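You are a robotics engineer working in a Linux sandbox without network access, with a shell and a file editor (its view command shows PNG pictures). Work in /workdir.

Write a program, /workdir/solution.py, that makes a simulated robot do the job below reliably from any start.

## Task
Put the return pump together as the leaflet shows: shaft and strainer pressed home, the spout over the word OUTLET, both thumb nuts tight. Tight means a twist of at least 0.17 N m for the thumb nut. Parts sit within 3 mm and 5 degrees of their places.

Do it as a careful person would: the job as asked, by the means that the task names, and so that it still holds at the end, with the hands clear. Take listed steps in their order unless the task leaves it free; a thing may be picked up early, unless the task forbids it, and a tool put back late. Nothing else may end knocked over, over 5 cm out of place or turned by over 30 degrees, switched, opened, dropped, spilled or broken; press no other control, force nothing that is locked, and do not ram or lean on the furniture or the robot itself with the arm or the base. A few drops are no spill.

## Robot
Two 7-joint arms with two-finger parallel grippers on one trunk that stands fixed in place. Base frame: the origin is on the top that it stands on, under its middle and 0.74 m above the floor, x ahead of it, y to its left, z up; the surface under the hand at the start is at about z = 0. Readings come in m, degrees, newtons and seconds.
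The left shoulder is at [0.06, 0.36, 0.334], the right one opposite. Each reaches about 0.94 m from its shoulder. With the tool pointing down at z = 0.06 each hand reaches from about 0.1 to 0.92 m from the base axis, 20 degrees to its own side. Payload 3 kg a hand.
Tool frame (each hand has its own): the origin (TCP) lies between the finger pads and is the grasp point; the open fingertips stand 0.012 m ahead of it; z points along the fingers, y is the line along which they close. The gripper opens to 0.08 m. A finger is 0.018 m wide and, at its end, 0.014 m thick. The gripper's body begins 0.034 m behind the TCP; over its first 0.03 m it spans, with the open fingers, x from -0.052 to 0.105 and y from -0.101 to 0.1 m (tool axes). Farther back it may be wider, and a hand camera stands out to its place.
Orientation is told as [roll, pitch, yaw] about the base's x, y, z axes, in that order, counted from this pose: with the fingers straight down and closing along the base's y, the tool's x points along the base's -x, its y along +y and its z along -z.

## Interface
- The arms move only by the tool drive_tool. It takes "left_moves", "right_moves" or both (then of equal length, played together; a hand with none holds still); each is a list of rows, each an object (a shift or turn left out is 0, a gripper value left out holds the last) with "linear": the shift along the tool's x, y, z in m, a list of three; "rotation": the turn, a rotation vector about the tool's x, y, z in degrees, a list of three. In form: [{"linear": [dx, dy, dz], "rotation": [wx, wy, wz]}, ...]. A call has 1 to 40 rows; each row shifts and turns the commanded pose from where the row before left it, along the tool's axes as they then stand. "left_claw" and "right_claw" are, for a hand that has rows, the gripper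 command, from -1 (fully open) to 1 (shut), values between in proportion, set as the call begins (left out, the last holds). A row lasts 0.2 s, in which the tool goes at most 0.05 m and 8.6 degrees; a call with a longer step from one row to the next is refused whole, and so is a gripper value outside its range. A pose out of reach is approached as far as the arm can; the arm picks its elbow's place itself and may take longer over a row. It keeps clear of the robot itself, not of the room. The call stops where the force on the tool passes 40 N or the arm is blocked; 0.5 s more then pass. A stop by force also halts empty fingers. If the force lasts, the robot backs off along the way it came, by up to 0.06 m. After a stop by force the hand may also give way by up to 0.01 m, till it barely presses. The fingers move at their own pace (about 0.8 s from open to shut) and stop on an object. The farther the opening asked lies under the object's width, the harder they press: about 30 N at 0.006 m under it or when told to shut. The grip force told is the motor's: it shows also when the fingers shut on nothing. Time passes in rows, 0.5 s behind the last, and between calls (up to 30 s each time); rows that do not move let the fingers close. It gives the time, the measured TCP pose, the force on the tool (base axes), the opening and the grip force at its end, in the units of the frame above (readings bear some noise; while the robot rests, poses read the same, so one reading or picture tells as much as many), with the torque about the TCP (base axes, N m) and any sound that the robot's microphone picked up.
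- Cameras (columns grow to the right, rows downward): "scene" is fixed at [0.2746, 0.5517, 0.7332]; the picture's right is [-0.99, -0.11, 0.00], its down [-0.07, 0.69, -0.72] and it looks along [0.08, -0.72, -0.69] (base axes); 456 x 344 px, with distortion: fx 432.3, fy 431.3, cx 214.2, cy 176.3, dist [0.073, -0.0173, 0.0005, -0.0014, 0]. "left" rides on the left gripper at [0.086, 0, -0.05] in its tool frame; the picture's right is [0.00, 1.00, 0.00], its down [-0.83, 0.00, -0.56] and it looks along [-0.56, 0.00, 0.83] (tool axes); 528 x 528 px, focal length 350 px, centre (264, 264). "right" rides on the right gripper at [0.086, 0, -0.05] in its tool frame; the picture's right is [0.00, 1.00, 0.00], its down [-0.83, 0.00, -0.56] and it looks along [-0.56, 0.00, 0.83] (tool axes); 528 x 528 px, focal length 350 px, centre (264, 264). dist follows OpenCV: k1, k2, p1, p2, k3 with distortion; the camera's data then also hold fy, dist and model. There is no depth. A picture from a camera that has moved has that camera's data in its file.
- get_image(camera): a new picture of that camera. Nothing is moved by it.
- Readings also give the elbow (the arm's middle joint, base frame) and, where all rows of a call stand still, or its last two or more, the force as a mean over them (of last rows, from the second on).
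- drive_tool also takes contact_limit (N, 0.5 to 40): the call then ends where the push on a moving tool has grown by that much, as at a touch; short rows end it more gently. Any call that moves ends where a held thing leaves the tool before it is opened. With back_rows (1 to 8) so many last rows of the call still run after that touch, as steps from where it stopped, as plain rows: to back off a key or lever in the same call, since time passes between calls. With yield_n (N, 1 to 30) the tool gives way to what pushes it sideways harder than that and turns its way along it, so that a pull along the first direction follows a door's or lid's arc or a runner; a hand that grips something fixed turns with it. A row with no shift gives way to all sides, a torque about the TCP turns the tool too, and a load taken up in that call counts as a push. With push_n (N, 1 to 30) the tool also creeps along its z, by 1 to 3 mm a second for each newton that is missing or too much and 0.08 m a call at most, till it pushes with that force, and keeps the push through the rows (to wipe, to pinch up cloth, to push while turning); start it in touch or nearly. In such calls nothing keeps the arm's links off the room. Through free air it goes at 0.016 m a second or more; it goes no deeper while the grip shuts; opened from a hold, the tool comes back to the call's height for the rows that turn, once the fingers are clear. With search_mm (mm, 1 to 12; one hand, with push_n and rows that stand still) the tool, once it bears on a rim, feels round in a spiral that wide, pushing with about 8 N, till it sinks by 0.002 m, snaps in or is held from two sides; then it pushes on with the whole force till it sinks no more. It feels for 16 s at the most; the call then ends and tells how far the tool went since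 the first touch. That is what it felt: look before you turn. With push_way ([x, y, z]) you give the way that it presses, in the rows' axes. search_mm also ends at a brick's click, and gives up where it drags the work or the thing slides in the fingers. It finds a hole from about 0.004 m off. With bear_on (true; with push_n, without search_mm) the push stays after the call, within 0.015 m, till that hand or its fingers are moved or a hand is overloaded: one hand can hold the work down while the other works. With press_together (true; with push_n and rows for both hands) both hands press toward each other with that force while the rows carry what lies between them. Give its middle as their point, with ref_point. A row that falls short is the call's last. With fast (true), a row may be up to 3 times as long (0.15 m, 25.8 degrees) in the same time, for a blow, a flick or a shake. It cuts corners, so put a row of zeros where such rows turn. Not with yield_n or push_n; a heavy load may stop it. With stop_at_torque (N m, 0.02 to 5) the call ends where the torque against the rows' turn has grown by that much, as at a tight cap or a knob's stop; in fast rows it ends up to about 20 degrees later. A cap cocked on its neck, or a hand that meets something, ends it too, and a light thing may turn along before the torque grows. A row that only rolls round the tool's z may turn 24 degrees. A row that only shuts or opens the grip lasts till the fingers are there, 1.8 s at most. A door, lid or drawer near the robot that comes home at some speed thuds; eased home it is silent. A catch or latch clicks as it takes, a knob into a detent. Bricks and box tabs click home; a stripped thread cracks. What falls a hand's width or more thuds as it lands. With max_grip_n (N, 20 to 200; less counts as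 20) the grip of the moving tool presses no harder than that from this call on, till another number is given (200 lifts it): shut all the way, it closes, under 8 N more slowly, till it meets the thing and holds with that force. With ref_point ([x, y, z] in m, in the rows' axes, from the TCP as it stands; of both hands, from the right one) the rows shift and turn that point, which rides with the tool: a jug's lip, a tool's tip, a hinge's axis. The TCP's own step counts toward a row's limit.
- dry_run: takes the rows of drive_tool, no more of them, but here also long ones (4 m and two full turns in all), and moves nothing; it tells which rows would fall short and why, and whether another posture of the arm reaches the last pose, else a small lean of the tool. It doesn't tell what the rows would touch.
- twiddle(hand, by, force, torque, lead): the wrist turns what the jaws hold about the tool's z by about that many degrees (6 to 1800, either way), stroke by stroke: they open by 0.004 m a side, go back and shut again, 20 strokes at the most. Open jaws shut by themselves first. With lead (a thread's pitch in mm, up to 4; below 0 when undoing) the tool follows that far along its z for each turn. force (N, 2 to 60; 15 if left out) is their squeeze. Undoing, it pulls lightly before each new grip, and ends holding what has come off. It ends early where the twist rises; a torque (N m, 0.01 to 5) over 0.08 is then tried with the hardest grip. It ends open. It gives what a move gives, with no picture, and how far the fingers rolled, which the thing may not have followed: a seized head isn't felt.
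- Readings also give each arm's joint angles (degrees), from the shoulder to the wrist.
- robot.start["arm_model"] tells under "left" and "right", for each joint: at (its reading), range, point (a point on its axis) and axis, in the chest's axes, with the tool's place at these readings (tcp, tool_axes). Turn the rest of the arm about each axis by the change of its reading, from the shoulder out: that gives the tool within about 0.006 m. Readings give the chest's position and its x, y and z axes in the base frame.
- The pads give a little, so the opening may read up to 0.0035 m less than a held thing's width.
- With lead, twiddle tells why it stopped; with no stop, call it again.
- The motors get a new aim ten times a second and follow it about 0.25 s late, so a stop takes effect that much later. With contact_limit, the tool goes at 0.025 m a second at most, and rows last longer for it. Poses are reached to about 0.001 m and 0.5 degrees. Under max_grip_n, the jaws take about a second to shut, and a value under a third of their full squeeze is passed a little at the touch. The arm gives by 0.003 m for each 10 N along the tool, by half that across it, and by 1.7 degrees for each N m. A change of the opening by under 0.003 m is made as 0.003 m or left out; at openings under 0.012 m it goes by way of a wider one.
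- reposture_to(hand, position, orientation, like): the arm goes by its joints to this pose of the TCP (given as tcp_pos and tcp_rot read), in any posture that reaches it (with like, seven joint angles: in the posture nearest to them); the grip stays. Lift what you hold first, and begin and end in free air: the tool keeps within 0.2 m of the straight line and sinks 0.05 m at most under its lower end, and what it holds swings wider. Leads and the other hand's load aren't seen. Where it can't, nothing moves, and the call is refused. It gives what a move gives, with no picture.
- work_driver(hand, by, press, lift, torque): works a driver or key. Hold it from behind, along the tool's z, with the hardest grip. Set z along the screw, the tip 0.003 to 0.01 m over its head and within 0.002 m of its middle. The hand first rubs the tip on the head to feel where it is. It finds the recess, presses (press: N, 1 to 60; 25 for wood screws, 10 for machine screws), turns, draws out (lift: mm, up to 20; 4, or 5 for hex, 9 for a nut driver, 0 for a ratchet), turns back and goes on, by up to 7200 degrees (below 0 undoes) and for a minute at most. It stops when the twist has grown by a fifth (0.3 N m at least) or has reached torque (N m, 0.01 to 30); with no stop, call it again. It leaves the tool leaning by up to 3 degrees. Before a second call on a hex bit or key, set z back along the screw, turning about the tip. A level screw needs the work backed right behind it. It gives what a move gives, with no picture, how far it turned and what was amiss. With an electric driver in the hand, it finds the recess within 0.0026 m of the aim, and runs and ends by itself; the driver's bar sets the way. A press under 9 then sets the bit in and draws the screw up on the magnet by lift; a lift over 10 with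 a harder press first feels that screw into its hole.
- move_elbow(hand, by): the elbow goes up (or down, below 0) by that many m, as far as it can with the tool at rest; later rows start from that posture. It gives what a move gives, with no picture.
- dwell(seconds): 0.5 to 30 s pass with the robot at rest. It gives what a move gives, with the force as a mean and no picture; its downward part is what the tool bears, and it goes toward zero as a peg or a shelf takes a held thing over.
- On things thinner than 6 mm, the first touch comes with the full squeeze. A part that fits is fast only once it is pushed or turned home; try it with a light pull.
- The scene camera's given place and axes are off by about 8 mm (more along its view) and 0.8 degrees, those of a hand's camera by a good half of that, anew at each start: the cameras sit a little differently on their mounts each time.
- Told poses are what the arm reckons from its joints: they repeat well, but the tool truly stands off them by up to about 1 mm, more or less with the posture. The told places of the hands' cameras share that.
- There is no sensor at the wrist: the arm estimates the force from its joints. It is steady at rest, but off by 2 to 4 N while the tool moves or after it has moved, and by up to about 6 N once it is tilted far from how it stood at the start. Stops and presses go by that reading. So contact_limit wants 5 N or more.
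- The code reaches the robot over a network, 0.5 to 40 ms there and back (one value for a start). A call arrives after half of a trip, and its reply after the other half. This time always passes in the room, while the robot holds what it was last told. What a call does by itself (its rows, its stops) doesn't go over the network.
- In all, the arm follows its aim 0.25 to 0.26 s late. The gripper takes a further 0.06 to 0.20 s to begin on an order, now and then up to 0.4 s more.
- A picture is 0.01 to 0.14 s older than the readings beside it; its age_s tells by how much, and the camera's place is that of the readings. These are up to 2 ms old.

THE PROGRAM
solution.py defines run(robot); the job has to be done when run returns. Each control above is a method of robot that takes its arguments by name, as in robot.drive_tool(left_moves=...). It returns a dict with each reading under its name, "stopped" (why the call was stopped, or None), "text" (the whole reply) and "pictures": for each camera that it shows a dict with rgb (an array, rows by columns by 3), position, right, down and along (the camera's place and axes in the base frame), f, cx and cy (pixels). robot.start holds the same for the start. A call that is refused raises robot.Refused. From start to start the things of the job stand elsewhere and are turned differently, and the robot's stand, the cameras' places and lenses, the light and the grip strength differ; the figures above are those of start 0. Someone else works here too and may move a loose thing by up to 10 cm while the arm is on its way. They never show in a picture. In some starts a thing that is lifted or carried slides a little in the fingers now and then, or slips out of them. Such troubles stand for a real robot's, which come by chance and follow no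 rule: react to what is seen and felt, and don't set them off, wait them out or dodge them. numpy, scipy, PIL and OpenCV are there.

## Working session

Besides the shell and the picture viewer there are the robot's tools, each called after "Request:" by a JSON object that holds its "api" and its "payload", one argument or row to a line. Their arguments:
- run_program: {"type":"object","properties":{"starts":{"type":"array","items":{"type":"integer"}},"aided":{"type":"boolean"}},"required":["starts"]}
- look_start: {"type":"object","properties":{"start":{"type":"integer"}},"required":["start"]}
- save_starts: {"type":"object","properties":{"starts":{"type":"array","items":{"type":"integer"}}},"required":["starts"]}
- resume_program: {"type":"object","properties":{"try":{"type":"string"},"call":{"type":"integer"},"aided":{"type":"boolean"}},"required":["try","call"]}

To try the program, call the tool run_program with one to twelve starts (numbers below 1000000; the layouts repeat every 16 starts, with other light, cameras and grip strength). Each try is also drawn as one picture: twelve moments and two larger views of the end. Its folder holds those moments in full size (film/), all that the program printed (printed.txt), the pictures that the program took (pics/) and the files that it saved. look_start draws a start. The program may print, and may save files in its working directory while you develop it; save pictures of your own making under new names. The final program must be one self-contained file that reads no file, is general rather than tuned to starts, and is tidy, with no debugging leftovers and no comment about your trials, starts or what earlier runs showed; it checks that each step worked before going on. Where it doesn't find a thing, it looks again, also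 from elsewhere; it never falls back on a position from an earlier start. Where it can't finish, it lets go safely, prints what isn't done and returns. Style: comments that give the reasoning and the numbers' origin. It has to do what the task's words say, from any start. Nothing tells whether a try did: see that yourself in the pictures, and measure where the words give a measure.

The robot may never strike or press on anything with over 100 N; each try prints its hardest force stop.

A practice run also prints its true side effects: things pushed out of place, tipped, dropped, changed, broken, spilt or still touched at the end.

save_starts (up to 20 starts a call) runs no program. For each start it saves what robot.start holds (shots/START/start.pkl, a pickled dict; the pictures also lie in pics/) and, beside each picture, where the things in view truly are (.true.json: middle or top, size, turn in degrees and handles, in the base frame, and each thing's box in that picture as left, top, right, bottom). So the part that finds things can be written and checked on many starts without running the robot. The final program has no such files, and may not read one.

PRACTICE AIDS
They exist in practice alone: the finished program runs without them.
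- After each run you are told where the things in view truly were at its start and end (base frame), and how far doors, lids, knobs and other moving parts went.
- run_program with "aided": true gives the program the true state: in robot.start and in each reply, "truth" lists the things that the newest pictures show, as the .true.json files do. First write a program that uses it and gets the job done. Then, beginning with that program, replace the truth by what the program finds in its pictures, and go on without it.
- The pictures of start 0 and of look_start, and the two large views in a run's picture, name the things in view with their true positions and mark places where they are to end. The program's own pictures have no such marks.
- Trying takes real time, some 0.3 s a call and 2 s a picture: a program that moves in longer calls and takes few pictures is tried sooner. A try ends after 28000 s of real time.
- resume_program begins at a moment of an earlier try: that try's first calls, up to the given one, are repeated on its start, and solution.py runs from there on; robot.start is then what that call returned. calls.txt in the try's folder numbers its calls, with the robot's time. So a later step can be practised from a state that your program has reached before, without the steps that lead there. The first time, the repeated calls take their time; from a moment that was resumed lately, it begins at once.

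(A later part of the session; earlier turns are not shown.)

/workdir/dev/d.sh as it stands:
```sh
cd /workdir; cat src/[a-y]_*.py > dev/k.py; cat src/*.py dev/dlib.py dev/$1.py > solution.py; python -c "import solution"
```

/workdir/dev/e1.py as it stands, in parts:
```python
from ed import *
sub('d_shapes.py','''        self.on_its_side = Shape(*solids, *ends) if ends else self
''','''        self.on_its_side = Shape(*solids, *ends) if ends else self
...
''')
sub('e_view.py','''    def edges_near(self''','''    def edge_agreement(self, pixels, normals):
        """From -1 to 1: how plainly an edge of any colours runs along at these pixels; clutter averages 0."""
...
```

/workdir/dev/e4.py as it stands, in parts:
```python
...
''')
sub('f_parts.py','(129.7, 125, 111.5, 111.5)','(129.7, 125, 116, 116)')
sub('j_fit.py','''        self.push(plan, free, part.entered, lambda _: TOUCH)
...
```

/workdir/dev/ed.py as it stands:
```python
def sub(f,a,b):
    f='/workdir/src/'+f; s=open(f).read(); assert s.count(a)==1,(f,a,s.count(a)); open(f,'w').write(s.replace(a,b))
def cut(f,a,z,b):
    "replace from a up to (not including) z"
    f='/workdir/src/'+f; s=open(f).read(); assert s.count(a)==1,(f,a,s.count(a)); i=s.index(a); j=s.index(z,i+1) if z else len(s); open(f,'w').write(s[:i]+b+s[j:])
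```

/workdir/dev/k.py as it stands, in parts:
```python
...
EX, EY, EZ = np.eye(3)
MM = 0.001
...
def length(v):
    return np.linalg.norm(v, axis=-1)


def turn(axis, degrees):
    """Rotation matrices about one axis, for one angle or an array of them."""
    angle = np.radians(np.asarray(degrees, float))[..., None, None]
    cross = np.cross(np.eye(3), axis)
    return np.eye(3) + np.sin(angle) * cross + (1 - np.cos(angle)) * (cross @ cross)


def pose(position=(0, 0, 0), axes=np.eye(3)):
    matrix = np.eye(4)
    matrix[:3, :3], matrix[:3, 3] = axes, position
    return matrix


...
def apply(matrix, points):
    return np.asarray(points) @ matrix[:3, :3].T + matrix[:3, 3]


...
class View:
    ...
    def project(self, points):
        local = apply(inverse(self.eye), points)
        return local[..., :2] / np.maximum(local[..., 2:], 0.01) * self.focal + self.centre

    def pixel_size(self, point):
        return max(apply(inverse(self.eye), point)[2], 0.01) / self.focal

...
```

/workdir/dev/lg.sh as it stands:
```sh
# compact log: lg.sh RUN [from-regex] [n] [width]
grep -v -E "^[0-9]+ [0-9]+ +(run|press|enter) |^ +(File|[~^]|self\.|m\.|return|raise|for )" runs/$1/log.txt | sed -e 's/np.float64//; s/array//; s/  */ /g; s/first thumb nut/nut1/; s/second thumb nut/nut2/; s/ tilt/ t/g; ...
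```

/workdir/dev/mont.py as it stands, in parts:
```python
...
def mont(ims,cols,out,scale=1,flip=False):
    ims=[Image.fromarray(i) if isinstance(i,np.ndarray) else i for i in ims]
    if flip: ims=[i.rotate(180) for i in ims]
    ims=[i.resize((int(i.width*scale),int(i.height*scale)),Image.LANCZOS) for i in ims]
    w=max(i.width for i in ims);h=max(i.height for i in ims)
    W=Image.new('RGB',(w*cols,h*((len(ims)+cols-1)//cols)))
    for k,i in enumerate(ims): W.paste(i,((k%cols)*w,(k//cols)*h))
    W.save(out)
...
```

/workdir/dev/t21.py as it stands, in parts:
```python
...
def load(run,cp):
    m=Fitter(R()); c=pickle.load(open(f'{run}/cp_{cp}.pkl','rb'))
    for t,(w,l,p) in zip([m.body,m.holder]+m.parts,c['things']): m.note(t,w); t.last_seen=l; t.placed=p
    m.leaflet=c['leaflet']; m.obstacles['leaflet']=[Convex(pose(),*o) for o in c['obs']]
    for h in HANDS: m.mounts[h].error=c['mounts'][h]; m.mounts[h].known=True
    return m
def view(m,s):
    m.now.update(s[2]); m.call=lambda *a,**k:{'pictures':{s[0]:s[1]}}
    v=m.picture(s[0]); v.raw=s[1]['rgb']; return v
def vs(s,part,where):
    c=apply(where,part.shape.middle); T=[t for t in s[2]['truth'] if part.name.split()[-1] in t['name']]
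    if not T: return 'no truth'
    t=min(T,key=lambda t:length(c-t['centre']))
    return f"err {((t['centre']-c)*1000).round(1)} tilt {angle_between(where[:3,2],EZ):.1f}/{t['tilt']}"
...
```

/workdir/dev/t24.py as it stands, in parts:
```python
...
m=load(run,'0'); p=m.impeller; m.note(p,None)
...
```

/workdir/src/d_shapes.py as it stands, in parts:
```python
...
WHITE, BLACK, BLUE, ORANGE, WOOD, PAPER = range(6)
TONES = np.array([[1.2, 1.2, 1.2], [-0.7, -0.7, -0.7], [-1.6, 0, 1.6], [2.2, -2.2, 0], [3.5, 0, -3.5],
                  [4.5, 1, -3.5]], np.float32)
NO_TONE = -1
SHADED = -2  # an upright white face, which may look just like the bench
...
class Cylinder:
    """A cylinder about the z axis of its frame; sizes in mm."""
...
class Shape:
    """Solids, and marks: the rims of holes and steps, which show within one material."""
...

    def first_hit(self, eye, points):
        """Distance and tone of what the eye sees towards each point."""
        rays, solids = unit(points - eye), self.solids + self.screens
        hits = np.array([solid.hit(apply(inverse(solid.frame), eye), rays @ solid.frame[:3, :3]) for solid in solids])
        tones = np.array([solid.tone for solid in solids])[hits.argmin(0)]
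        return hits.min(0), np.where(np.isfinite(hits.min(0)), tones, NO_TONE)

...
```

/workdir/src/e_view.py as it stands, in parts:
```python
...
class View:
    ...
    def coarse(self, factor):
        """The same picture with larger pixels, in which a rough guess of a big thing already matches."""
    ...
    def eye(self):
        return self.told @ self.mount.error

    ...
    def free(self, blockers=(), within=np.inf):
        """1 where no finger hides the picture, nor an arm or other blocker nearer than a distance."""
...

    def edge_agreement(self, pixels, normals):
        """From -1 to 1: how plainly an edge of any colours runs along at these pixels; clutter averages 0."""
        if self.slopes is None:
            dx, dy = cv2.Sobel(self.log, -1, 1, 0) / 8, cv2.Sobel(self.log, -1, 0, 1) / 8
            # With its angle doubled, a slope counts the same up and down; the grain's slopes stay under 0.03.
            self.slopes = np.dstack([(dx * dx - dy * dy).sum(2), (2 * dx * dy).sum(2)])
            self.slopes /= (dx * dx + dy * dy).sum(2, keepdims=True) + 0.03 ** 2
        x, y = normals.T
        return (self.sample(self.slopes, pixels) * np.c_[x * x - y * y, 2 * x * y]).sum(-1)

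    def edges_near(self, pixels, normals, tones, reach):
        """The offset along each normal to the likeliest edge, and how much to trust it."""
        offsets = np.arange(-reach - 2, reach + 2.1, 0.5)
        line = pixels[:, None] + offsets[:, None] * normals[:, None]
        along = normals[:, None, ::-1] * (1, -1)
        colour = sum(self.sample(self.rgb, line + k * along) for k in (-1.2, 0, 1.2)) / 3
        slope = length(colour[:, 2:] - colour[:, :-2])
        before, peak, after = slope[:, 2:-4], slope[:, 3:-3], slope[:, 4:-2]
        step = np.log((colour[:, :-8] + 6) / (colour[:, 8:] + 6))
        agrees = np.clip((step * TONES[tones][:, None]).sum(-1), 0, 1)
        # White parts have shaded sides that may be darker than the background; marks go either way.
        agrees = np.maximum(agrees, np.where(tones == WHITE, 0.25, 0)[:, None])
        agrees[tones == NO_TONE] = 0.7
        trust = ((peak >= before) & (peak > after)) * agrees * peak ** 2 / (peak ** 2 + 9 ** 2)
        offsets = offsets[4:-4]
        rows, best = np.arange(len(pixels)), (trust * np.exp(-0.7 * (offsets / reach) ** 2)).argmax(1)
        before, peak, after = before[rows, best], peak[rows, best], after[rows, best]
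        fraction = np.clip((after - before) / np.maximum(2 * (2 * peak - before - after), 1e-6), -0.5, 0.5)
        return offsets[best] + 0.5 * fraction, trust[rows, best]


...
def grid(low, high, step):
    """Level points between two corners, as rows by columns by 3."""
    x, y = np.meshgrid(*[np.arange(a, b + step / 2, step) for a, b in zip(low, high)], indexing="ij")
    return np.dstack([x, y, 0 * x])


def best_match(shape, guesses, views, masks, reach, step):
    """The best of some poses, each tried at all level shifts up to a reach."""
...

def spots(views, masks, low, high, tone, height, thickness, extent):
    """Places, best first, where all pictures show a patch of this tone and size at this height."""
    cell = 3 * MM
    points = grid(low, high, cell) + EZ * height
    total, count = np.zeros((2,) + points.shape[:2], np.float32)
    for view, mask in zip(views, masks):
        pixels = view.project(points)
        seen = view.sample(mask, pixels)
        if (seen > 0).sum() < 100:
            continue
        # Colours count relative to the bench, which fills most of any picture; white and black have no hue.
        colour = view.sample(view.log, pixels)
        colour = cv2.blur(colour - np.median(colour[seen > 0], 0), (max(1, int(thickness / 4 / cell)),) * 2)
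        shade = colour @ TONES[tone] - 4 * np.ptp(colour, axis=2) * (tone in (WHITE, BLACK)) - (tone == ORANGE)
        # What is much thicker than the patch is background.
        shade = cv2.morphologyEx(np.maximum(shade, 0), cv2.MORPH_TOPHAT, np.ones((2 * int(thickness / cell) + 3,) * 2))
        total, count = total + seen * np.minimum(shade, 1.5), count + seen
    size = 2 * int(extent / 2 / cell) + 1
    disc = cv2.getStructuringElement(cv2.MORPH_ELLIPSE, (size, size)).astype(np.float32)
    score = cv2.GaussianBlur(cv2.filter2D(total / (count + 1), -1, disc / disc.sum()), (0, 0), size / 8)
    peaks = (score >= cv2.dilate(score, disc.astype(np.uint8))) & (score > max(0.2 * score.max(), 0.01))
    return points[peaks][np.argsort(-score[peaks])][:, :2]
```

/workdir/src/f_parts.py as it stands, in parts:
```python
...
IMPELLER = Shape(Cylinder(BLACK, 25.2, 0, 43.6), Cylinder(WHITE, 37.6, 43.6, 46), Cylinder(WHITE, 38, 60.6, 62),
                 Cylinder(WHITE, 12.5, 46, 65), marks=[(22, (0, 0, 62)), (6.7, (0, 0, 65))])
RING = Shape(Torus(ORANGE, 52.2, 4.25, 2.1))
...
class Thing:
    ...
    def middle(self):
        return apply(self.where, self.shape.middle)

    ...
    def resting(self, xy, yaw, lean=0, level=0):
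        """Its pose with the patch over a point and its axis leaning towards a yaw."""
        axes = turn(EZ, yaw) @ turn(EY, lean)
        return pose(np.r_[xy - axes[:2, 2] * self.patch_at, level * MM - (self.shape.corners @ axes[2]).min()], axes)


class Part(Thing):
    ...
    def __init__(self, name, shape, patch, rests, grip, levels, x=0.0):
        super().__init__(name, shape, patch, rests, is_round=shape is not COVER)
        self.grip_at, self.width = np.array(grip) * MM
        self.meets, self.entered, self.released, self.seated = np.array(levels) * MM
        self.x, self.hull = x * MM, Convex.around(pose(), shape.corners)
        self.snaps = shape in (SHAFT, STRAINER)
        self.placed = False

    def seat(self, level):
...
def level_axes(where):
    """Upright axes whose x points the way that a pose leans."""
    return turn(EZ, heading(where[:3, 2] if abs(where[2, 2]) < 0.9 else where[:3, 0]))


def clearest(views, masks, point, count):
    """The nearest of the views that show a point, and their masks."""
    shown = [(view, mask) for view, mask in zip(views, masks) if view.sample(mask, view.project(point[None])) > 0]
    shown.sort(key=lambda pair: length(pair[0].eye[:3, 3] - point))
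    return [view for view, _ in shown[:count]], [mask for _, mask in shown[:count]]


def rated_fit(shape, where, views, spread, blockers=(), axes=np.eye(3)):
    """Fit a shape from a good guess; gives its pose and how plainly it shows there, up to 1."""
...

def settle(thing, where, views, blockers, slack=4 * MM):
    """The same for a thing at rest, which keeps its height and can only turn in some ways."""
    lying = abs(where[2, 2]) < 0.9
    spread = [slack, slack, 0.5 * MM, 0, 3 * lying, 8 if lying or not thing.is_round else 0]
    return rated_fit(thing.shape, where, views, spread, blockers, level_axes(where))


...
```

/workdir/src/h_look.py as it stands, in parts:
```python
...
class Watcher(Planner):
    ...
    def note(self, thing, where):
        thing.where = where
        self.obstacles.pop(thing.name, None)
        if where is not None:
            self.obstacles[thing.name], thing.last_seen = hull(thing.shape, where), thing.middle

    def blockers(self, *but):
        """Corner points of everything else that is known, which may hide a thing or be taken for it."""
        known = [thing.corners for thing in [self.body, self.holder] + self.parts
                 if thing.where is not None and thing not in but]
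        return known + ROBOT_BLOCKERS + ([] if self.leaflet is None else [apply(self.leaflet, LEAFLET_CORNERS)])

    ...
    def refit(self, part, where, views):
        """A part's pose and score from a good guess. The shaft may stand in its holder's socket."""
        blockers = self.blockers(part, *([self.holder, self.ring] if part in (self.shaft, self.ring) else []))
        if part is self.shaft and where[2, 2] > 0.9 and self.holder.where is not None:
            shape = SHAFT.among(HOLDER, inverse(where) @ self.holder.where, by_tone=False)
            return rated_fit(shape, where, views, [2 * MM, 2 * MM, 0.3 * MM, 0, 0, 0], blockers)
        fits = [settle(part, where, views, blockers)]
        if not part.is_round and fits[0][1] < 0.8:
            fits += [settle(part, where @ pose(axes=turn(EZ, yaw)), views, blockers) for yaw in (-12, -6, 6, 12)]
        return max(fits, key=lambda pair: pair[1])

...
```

```bash
cd /workdir && ls . dev; grep -n "CHECKPOINT" runs/038_start3/log.txt runs/038_start13/log.txt
```

```text
.:
dev
dev_sum.py
pics
runs
shots
solution.py
src
start0

dev:
E0_left.npy
ba.py
build.sh
d.sh
dlib.py
e1.py
e2.py
e3.py
e4.py
e5.py
ed.py
k.py
lg.sh
lib0.py
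mont.py
show.py
t1.py
t10.py
t11.py
t12.py
t13.py
t14.py
t15.py
t16.py
t2.py
t20.py
t21.py
t22.py
t23.py
t24.py
t25.py
t26.py
t27.py
t28.py
t29.py
t3.py
t30.py
t31.py
t32.py
t33.py
t4.py
t5.py
t6.py
t7.py
t8.py
t9.py
truth.py
util.py
vz.py
x.sh
x0_left.npy
x0_right.npy
x1.py
x2.py
x3.py
x4.py
x5.py
x6.py
x7.py
xlib.py
runs/038_start3/log.txt:10:87 119 CHECKPOINT look cpu 34
runs/038_start3/log.txt:33:139 230 CHECKPOINT 0 cpu 40
runs/038_start3/log.txt:71:198 322 CHECKPOINT 1 cpu 45
runs/038_start13/log.txt:10:86 125 CHECKPOINT look cpu 37
runs/038_start13/log.txt:50:191 354 CHECKPOINT 0 cpu 50
runs/038_start13/log.txt:109:276 505 CHECKPOINT 1 cpu 56
```

```bash
cd /workdir && for r in 038_start5 038_start9 043_start4 043_start14; do echo == $r; grep -E "PLAN imp|TAKE|TROUBLE|left the|leaves|thud|spot imp" runs/$r/log.txt | sed -e 's/np.float64//; s/array//; s/  */ /g' | awk '/PLAN imp/{f=1} f' | head -24 | cut -c1-210; done
```

```text
== 038_start5
142 233 PLAN impeller [354.8 257. 32.8] ((1.4), 'right', 'tilt', 0, 'camera up', 'w', 38, '', ([291.2, 29.8, 43.1]))
156 255 right [354.1 256.2 156.4] F ('inst', [-0.3, 1.0, 2.1]) T -0.15 gap 0.0 stopped in row 9 (right hand): the held thing left the tool; the commanded pose is now the 
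156 255 TAKE gap 0.0
156 255 TROUBLE impeller the right hand did not arrive: stopped in row 9 (right hand): the held thing left the tool; the commanded pose is now the measured one ['take', 'take', 'withdraw', 'glide']
159 258 spot impeller False
162 261 spot impeller False
165 265 spot impeller False
204 317 spot impeller False
204 317 TROUBLE impeller the impeller was not found ['find']
210 326 spot impeller False
213 330 spot impeller False
216 334 spot impeller False
257 387 spot impeller False
257 387 TROUBLE impeller the impeller was not found ['find']
262 396 spot impeller False
265 400 spot impeller False
268 404 spot impeller False
307 454 spot impeller False
307 454 TROUBLE impeller the impeller was not found ['find']
311 461 spot impeller False
314 464 spot impeller False
317 468 spot impeller False
357 518 spot impeller False
357 518 TROUBLE impeller the impeller was not found ['find']
== 038_start9
135 227 PLAN impeller [ 116.8 -134.3 32.8] ((1.4), 'left', 'tilt', 0, 'camera down', 'w', 38, '', ([ 288.8, -222. , 43.4]))
152 258 TAKE gap 0.0368
194 338 TROUBLE impeller the left hand did not arrive: out of reach ['mount', 'glide']
196 340 TROUBLE impeller the left hand did not arrive: out of reach ['mount', 'carry', 'go', 'travel', 'leg', 'glide']
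198 341 TROUBLE impeller the left hand did not arrive: out of reach ['mount', 'carry', 'glide']
200 345 TROUBLE(rec) impeller the left hand did not arrive: out of reach ['put_aside', 'set_down', 'carry', 'go', 'travel', 'leg', 'glide']
202 348 TROUBLE(rec) impeller the left hand did not arrive: out of reach ['put_aside', 'set_down', 'carry', 'go', 'travel', 'leg', 'glide']
204 350 TROUBLE(rec) impeller the left hand did not arrive: out of reach ['put_aside', 'set_down', 'carry', 'go', 'travel', 'leg', 'glide']
206 353 TROUBLE(rec) impeller the left hand did not arrive: out of reach ['put_aside', 'set_down', 'carry', 'go', 'travel', 'leg', 'glide']
208 355 TROUBLE(rec) impeller the left hand did not arrive: out of reach ['put_aside', 'set_down', 'carry', 'go', 'travel', 'leg', 'glide']
210 358 TROUBLE(rec) impeller the left hand did not arrive: out of reach ['put_aside', 'set_down', 'carry', 'go', 'travel', 'leg', 'glide']
212 360 TROUBLE(rec) impeller the left hand did not arrive: out of reach ['put_aside', 'set_down', 'carry', 'go', 'travel', 'leg', 'glide']
216 363 TROUBLE(rec) impeller the left hand did not arrive: out of reach ['put_aside', 'set_down', 'carry', 'glide']
== 043_start4
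138 244 PLAN impeller [221. 69.2 33.1] ((1.9), 'left', 'tilt', 15, 'camera up', 'w', 38, '', ([ 290.1, -119.9, 43. ]))
153 274 TAKE gap 0.0384
153 274 TROUBLE impeller the left hand did not arrive: stopped in row 3 (left hand): the force on the tool passed its limit at 40 N (the readings are from after the stop); the commanded pose is now the measured
207 352 TROUBLE impeller it does not show on its seat ['confirm']
211 358 spot impeller False
214 361 spot impeller False
217 367 spot impeller False
257 417 spot impeller est [211.7 61.9 32.6] tilt 0.0 | true-est [0.3 1.1 0.4] tilt 0 z [0.0, 0.066]
257 417 PLAN impeller [211.7 61.9 32.6] ((1.8), 'left', 'tilt', 15, 'camera up', 'w', 38, '', ([ 290.1, -119.9, 43. ]))
275 455 TAKE gap 0.0357
338 559 TAKE gap 0.0051
371 606 TAKE gap 0.0272
407 665 TAKE gap 0.0235
444 720 TAKE gap 0.0235
605 987 TAKE gap 0.0755
605 987 TROUBLE second thumb nut the fingers did not get hold of it ['take', 'take']
622 1022 TAKE gap 0.036
650 1054 TAKE gap 0.0235
857 1355 TAKE gap 0.035
866 1367 TROUBLE strainer the right arm did not arrive: None ['mount', 'carry', 'go', 'travel', 'leg']
== 043_start14
139 234 PLAN impeller [ 215.2 -103.5 32.3] ((1.3), 'left', 'tilt', 0, 'camera down', 'w', 38, '', ([290.1, -19.6, 42.3]))
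156 264 ! left [ 215.1 -104.4 132.6] F ('inst', [0.5, 1.0, -0.4]) T 0.08 gap 0.0 stopped in row 7 (left hand): the held thing left the tool; the commanded pose is now the 
156 264 TAKE gap 0.0
156 264 TROUBLE impeller the left hand did not arrive: stopped in row 7 (left hand): the held thing left the tool; the commanded pose is now the measured one ['take', 'take', 'withdraw', 'glide']
160 269 spot impeller False
165 276 spot impeller False
168 280 spot impeller False
198 321 spot impeller False
198 321 TROUBLE impeller the impeller was not found ['find']
201 326 spot impeller False
210 345 spot impeller False
213 350 spot impeller False
243 389 spot impeller False
243 389 TROUBLE impeller the impeller was not found ['find']
246 395 spot impeller False
255 414 spot impeller False
258 419 spot impeller False
295 466 spot impeller False
295 466 TROUBLE impeller the impeller was not found ['find']
298 471 spot impeller False
307 491 spot impeller False
310 495 spot impeller False
346 543 spot impeller False
346 543 TROUBLE impeller the impeller was not found ['find']
```

```bash
cd /workdir/dev && cat t23.py; echo ------; cat t24.py; python - <<'E'
from t21 import *
ims=[]
for run,idx in (('043_start14',range(24,29)),('038_start5',(24,25,26,27,37))):
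    S=pickle.load(open(f'../runs/{run}/shots.pkl','rb')); m=load('../runs/'+run,'0')
    for i in idx:
        v=view(m,S[i]); T=[t for t in S[i][2]['truth'] if 'impeller' in t['name']]
        if not T: continue
        t=T[0]; print(run,i,t['centre'],t['tilt'],t.get('yaw'),t['foot_top_z'])
        c=v.project(np.array(t['centre'])); h=int(0.06/v.pixel_size(np.array(t['centre']))); z=340/(2*h)
        ims.append(cv2.warpAffine(v.raw,np.array([[z,0,(h-c[0])*z],[0,z,(h-c[1])*z]]),(340,340),flags=cv2.INTER_CUBIC))
mont(ims,4,'../pics/m.png')
E
```

```text
from t21 import *
run='../runs/038_start5'; S=pickle.load(open(run+'/shots.pkl','rb')); E=pickle.load(open(run+'/events.pkl','rb'))
m=load(run,'0'); p=m.impeller; m.note(p,None)
w=[e[5] for e in E if e[2]=='refit' and e[3]=='impeller' and abs(e[5][2,2])<0.5][0]
ims=[]
for i in (25,26,27,37,38,39,98,99,100):
    v=view(m,S[i]); bl=m.blockers(p)
    a,sa=settle(p,w,[v],bl)
    sh=copy.copy(p.shape); sh.by_tone=False; sh.on_its_side=sh
    b,sb=rated_fit(sh,w,[v],[4*MM,4*MM,.5*MM,0,3,8],bl,level_axes(w))
    f=search(p,[v],w[:2,3]-0.25,w[:2,3]+0.25,bl)
    print(i,f'{sa:.2f} {sb:.2f}',vs(S[i],p,a),vs(S[i],p,b),[(round(s,2),vs(S[i],p,x)) for x,s in f[:2]])
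    ims.append(draw(v,[(p.shape,a)],330))
mont(ims,5,'../pics/m.png')
------
from t21 import *
run='../runs/038_start5'; S=pickle.load(open(run+'/shots.pkl','rb')); E=pickle.load(open(run+'/events.pkl','rb'))
m=load(run,'0'); p=m.impeller; m.note(p,None)
w=[e[5] for e in E if e[2]=='refit' and e[3]=='impeller' and abs(e[5][2,2])<0.5][0]
print(apply(w,EZ*p.patch_at))
ims=[]
for i in (25,26,27):
    v=view(m,S[i]); bl=m.blockers(p); k=v.free(bl)
    print(spots([v],[k],w[:2,3]-0.25,w[:2,3]+0.25,p.tone,0.02,p.thickness,p.extent)[:6].round(3).tolist())
    ims.append((v.raw*(0.4+0.6*k[...,None])).astype(np.uint8))
mont(ims,3,'../pics/m.png')
043_start14 24 [0.215, -0.104, 0.033] 0 -82.0 [0.0, 0.066]
043_start14 25 [0.153, -0.067, 0.016] 82 -146.0 [-0.014, 0.046]
043_start14 26 [0.153, -0.067, 0.016] 82 -146.0 [-0.014, 0.046]
043_start14 27 [0.153, -0.067, 0.016] 82 -146.0 [-0.014, 0.046]
043_start14 28 [0.153, -0.067, 0.016] 82 -146.0 [-0.014, 0.046]
038_start5 24 [0.353, 0.256, 0.033] 0 103.0 [0.0, 0.066]
038_start5 25 [0.347, 0.268, 0.016] 82 120.0 [-0.014, 0.046]
038_start5 26 [0.347, 0.268, 0.016] 82 120.0 [-0.014, 0.046]
038_start5 27 [0.347, 0.268, 0.016] 82 120.0 [-0.014, 0.046]
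038_start5 37 [0.347, 0.268, 0.016] 82 120.0 [-0.014, 0.046]
```

View /workdir/pics/m.png

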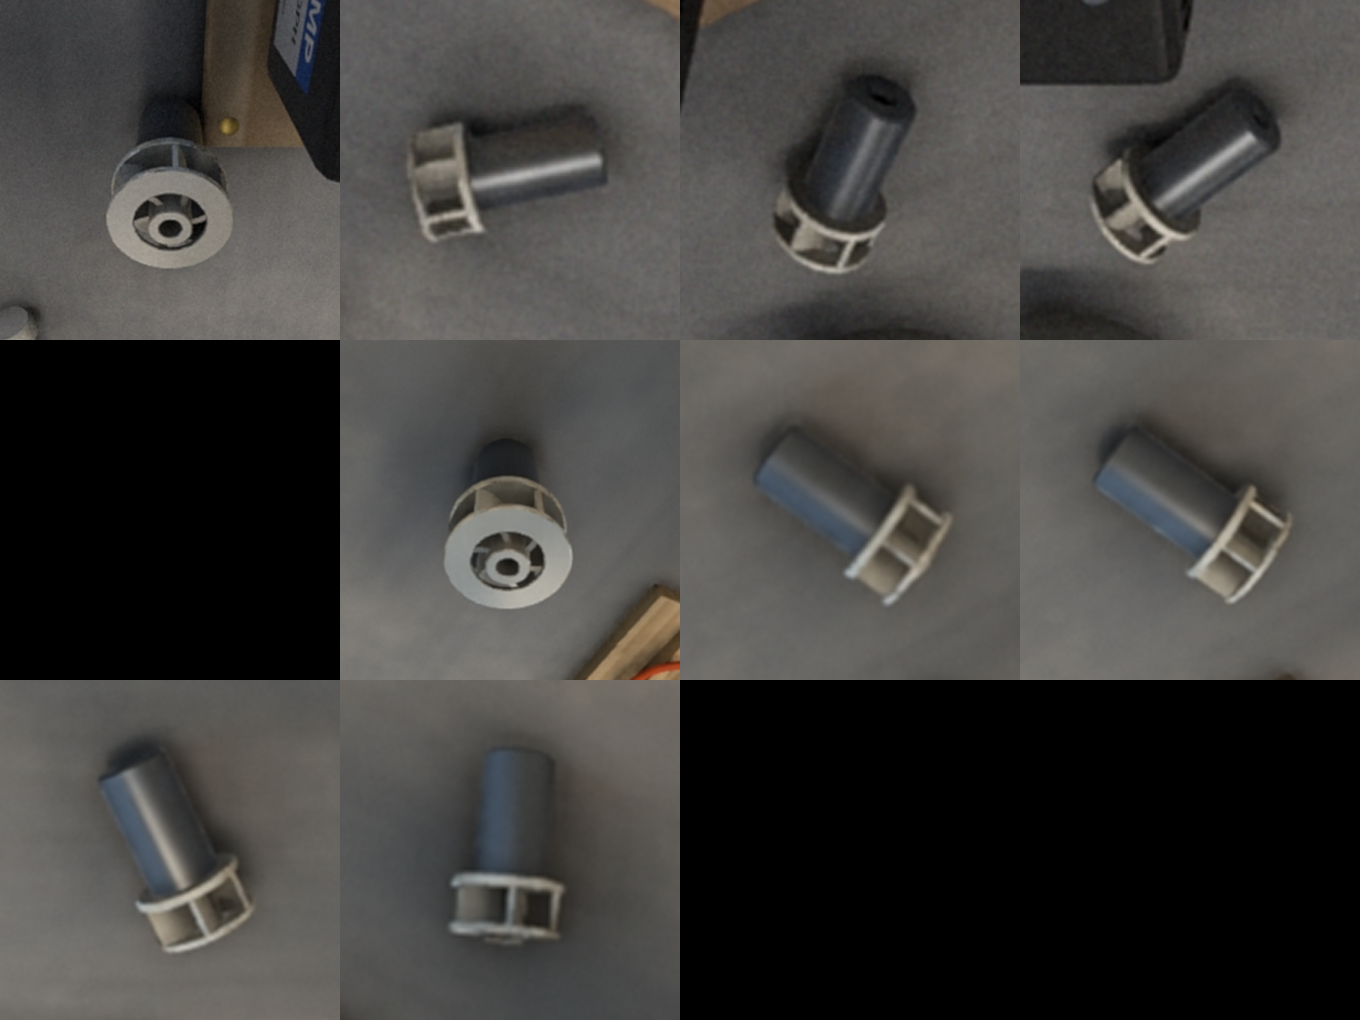

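```bash
cd /workdir/dev && python - <<'E'
from ed import *
# ---------- shapes
sub('d_shapes.py','''    def first_hit(self, eye, points):''','''    def by_edges(self):
        """The same shape, to be known by its edges alone."""
        shape = Shape(*self.solids, marks=self.marks, ends=self.on_its_side.solids[len(self.solids):])
        shape.by_tone = shape.on_its_side.by_tone = False
        return shape

    def first_hit(self, eye, points):''')
# ---------- view
cut('e_view.py','    def edge_agreement','    def edges_near','''    def edge_directions(self, pixels):
        """Edges of any colours as vectors of length up to 1, at twice their angle, so up and down count the same."""
        if self.slopes is None:
            dx, dy = cv2.Sobel(self.log, -1, 1, 0) / 8, cv2.Sobel(self.log, -1, 0, 1) / 8
            self.slopes = np.dstack([(dx * dx - dy * dy).sum(2), (2 * dx * dy).sum(2)])
            self.slopes /= (dx * dx + dy * dy).sum(2, keepdims=True) + 0.03 ** 2  # the grain stays under 0.03
        return self.sample(self.slopes, pixels)

    def edge_agreement(self, pixels, normals):
        """From -1 to 1: how plainly an edge runs along at these pixels; clutter averages 0."""
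        x, y = normals.T
        return (self.edge_directions(pixels) * np.c_[x * x - y * y, 2 * x * y]).sum(-1)

''')
cut('e_view.py','def spots(',None,'''def patches(view, pixels, seen, tone, thickness):
    """How much a grid of pixels looks like patches of a tone, so many cells thick."""
    if tone == NO_TONE:
        # Where edges of different directions meet, something lies; straight edges and grain cancel.
        edges = view.edge_directions(pixels) * seen[..., None]
        edges *= length(edges)[..., None]
        return cv2.blur(length(edges), (thickness // 2,) * 2) - length(cv2.blur(edges, (thickness // 2,) * 2))
    # Colours count relative to the bench, which fills most of any picture; white and black have no hue.
    colour = view.sample(view.log, pixels)
    colour = cv2.blur(colour - np.median(colour[seen > 0], 0), (max(1, thickness // 4),) * 2)
    shade = colour @ TONES[tone] - 4 * np.ptp(colour, axis=2) * (tone in (WHITE, BLACK)) - (tone == ORANGE)
    # What is much thicker than the patch is background.
    shade = cv2.morphologyEx(np.maximum(shade, 0), cv2.MORPH_TOPHAT, np.ones((2 * thickness + 3,) * 2))
    return np.minimum(shade, 1.5)


def spots(views, masks, low, high, tone, height, thickness, extent):
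    """Places, best first, where all pictures show a patch of this tone and size at this height."""
    cell = 1.5 * MM if tone == NO_TONE else 3 * MM
    points = grid(low, high, cell) + EZ * height
    total, count = np.zeros((2,) + points.shape[:2], np.float32)
    for view, mask in zip(views, masks):
        pixels = view.project(points)
        seen = view.sample(mask, pixels)
        if (seen > 0).sum() >= 100:
            total, count = total + seen * patches(view, pixels, seen, tone, int(thickness / cell)), count + seen
    size = 2 * int(extent / 2 / cell) + 1
    disc = cv2.getStructuringElement(cv2.MORPH_ELLIPSE, (size, size)).astype(np.float32)
    score = cv2.GaussianBlur(cv2.filter2D(total / (count + 1), -1, disc / disc.sum()), (0, 0), size / 8)
    peaks = (score >= cv2.dilate(score, disc.astype(np.uint8))) & (score > max(0.15 * score.max(), 0.01))
    return points[peaks][np.argsort(-score[peaks])][:, :2]


''')
# ---------- parts
sub('f_parts.py','marks=[(22, (0, 0, 62)), (6.7, (0, 0, 65))])','''marks=[(22, (0, 0, 62)), (6.7, (0, 0, 65))],
                 ends=[Cylinder(SHADED, 34, 46, 60.6)])''')
cut('f_parts.py','def settle(',None,'''def settle(thing, shape, where, views, blockers, slack=4 * MM):
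    """The same for a thing at rest, which keeps its height and can only turn in some ways."""
    lying = abs(where[2, 2]) < 0.9
    spread = [slack, slack, 0.5 * MM, 0, 3 * lying, 8 if lying or not thing.is_round else 0]
    return rated_fit(shape, where, views, spread, blockers, level_axes(where))


def search(thing, views, low, high, blockers, by_tone=True, rests=None):
    """The poses within a rectangle at which a thing shows in some views, the plainest first."""
    shape, tone = (thing.shape, thing.tone) if by_tone else (thing.shape.by_edges(), NO_TONE)
    masks = [view.free(blockers) for view in views]
    found, places = [], {}
    for lean, level in rests or thing.rests:
        sample = thing.resting(np.zeros(2), 0, lean, level)
        height = round(apply(sample, EZ * thing.patch_at)[2], 2)
        if height not in places:
            places[height] = spots(views, masks, low, high, tone, height, thing.thickness, thing.extent)
        for xy in places[height][:6]:
            point = np.r_[xy, height]
            near, _ = clearest(views, masks, point, 3)
            if not near:
                continue
            # Guesses are tried on pixels so large that the thing only just shows.
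            pixel = max(1.4 * MM, min(thing.thickness / 4, thing.extent / 22))
            small = [view.coarse(int(np.clip(pixel / view.pixel_size(point) + 0.3, 1, 8))) for view in near]
            radius = length(apply(sample, shape.corners)[:, :2]).max()
            turns = 1 if thing.is_round and lean % 180 == 0 else int(2 * np.pi * radius / (4 * pixel))
            guesses = [thing.resting(xy, yaw, lean, level) for yaw in np.arange(turns) * 360 / turns]
            small_masks = [view.free(blockers, length(point - view.eye[:3, 3])) for view in small]
            where = best_match(shape, guesses, small, small_masks, thing.extent / (4 if by_tone else 2.5), 1.2 * pixel)
            found.append(settle(thing, shape, where, near, blockers, 3 * pixel))
    return sorted(found, key=lambda pair: -pair[1])


''')
sub('h_look.py','''        fits = [settle(part, where, views, blockers)]
        if not part.is_round and fits[0][1] < 0.8:
            fits += [settle(part, where @ pose(axes=turn(EZ, yaw)), views, blockers) for yaw in (-12, -6, 6, 12)]
''','''        fits = [settle(part, part.shape, where, views, blockers)]
        if not part.is_round and fits[0][1] < 0.8:
            fits += [settle(part, part.shape, where @ pose(axes=turn(EZ, yaw)), views, blockers)
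                     for yaw in (-12, -6, 6, 12)]
        if part.has_fallen:
            fits.append(settle(part, part.shape.by_edges(), where, views, blockers))
''')
sub('f_parts.py','        self.placed = False\n','        self.placed = self.has_fallen = False\n')
E
sh d.sh x5; cat > t34.py <<'E'
from t21 import *
for run,idx in (('043_start14',list(range(25,29))+list(range(36,42))),('038_start5',(25,26,27,37,38,39,98,99,100))):
    S=pickle.load(open(f'../runs/{run}/shots.pkl','rb')); m=load('../runs/'+run,'0'); p=m.impeller; near=p.middle[:2]; m.note(p,None)
    for i in idx:
        v=view(m,S[i]); t=time.time()
        f=search(p,[v],near-0.25,near+0.25,m.blockers(p),False)
        print(run,i,[(round(float(s),2),vs(S[i],p,x)) for x,s in f[:2]],f'{time.time()-t:.1f}s')
E
python t34.py
```

```text
043_start14 25 [(0.59, 'err [-0.1 -1.8 -1.1] tilt 82.4/82'), (0.34, 'err [-36.3 -10.3  -1.1] tilt 82.1/82')] 1.2s
043_start14 26 [(0.67, 'err [-1.3 -0.4 -1.1] tilt 82.2/82'), (0.31, 'err [ 84.9 -78.3  -1.1] tilt 81.9/82')] 1.1s
043_start14 27 [(0.65, 'err [-2.8 -1.7 -1.1] tilt 82.1/82'), (0.31, 'err [ 83.3 -88.6  -1.1] tilt 81.6/82')] 1.1s
043_start14 28 [] 0.0s
043_start14 36 [(0.68, 'err [ 0.3 -1.  -1.1] tilt 82.2/82'), (0.36, 'err [-34.4  -0.6  -1.1] tilt 82.6/82')] 0.9s
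043_start14 37 [(0.59, 'err [-4.   2.3 -1.1] tilt 82.2/82'), (0.37, 'err [-34.6  -8.6  -1.1] tilt 81.6/82')] 1.1s
043_start14 38 [(0.63, 'err [-3.5 -1.7 -1.1] tilt 82.2/82'), (0.32, 'err [-11.8   5.3  -1.1] tilt 81.8/82')] 1.1s
043_start14 39 [] 0.0s
043_start14 40 [(0.35, 'err [ 89.1 -62.9  -1.1] tilt 82.1/82'), (0.29, 'err [  76.5 -110.2  -16.5] tilt 0.0/82')] 1.2s
043_start14 41 [(0.77, 'err [ 0.3 -2.4 -1.1] tilt 81.7/82'), (0.29, 'err [ 85.1 -77.3  -1.1] tilt 82.0/82')] 1.1s
038_start5 25 [(0.77, 'err [-0.1  0.2 -1.1] tilt 82.5/82'), (0.28, 'err [-34.6  20.2  -1.1] tilt 82.1/82')] 0.4s
038_start5 26 [(0.66, 'err [-0.3  0.7 -1.1] tilt 82.8/82'), (0.27, 'err [-0.5  0.2 -1.1] tilt 82.1/82')] 0.4s
038_start5 27 [(0.65, 'err [-0.4  0.3 -1.1] tilt 82.6/82'), (0.47, 'err [-26.9  21.8  -1.1] tilt 81.4/82')] 0.4s
038_start5 37 [(0.75, 'err [-0.4  0.5 -1.1] tilt 81.6/82'), (0.24, 'err [ 11.9  19.7 -16.5] tilt 0.0/82')] 0.3s
038_start5 38 [(0.65, 'err [-0.1  0.3 -1.1] tilt 82.9/82'), (0.23, 'err [-8.   5.  -1.1] tilt 82.2/82')] 0.4s
038_start5 39 [(0.65, 'err [-0.3  0.5 -1.1] tilt 82.6/82'), (0.42, 'err [-32.4  19.5  -1.1] tilt 81.6/82')] 0.4s
038_start5 98 [(0.76, 'err [-0.2  0.7 -1.1] tilt 81.9/82'), (0.32, 'err [ 23.8   7.2 -16.5] tilt 0.0/82')] 0.2s
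038_start5 99 [(0.86, 'err [ 0.   0.6 -1. ] tilt 82.2/82'), (0.18, 'err [ 15.5   7.5 -16.5] tilt 0.0/82')] 0.2s
038_start5 100 [(0.81, 'err [ 0.3  0.4 -1. ] tilt 82.6/82'), (0.1, 'err [ 17.6  16.7 -16.5] tilt 0.0/82')] 0.2s
```

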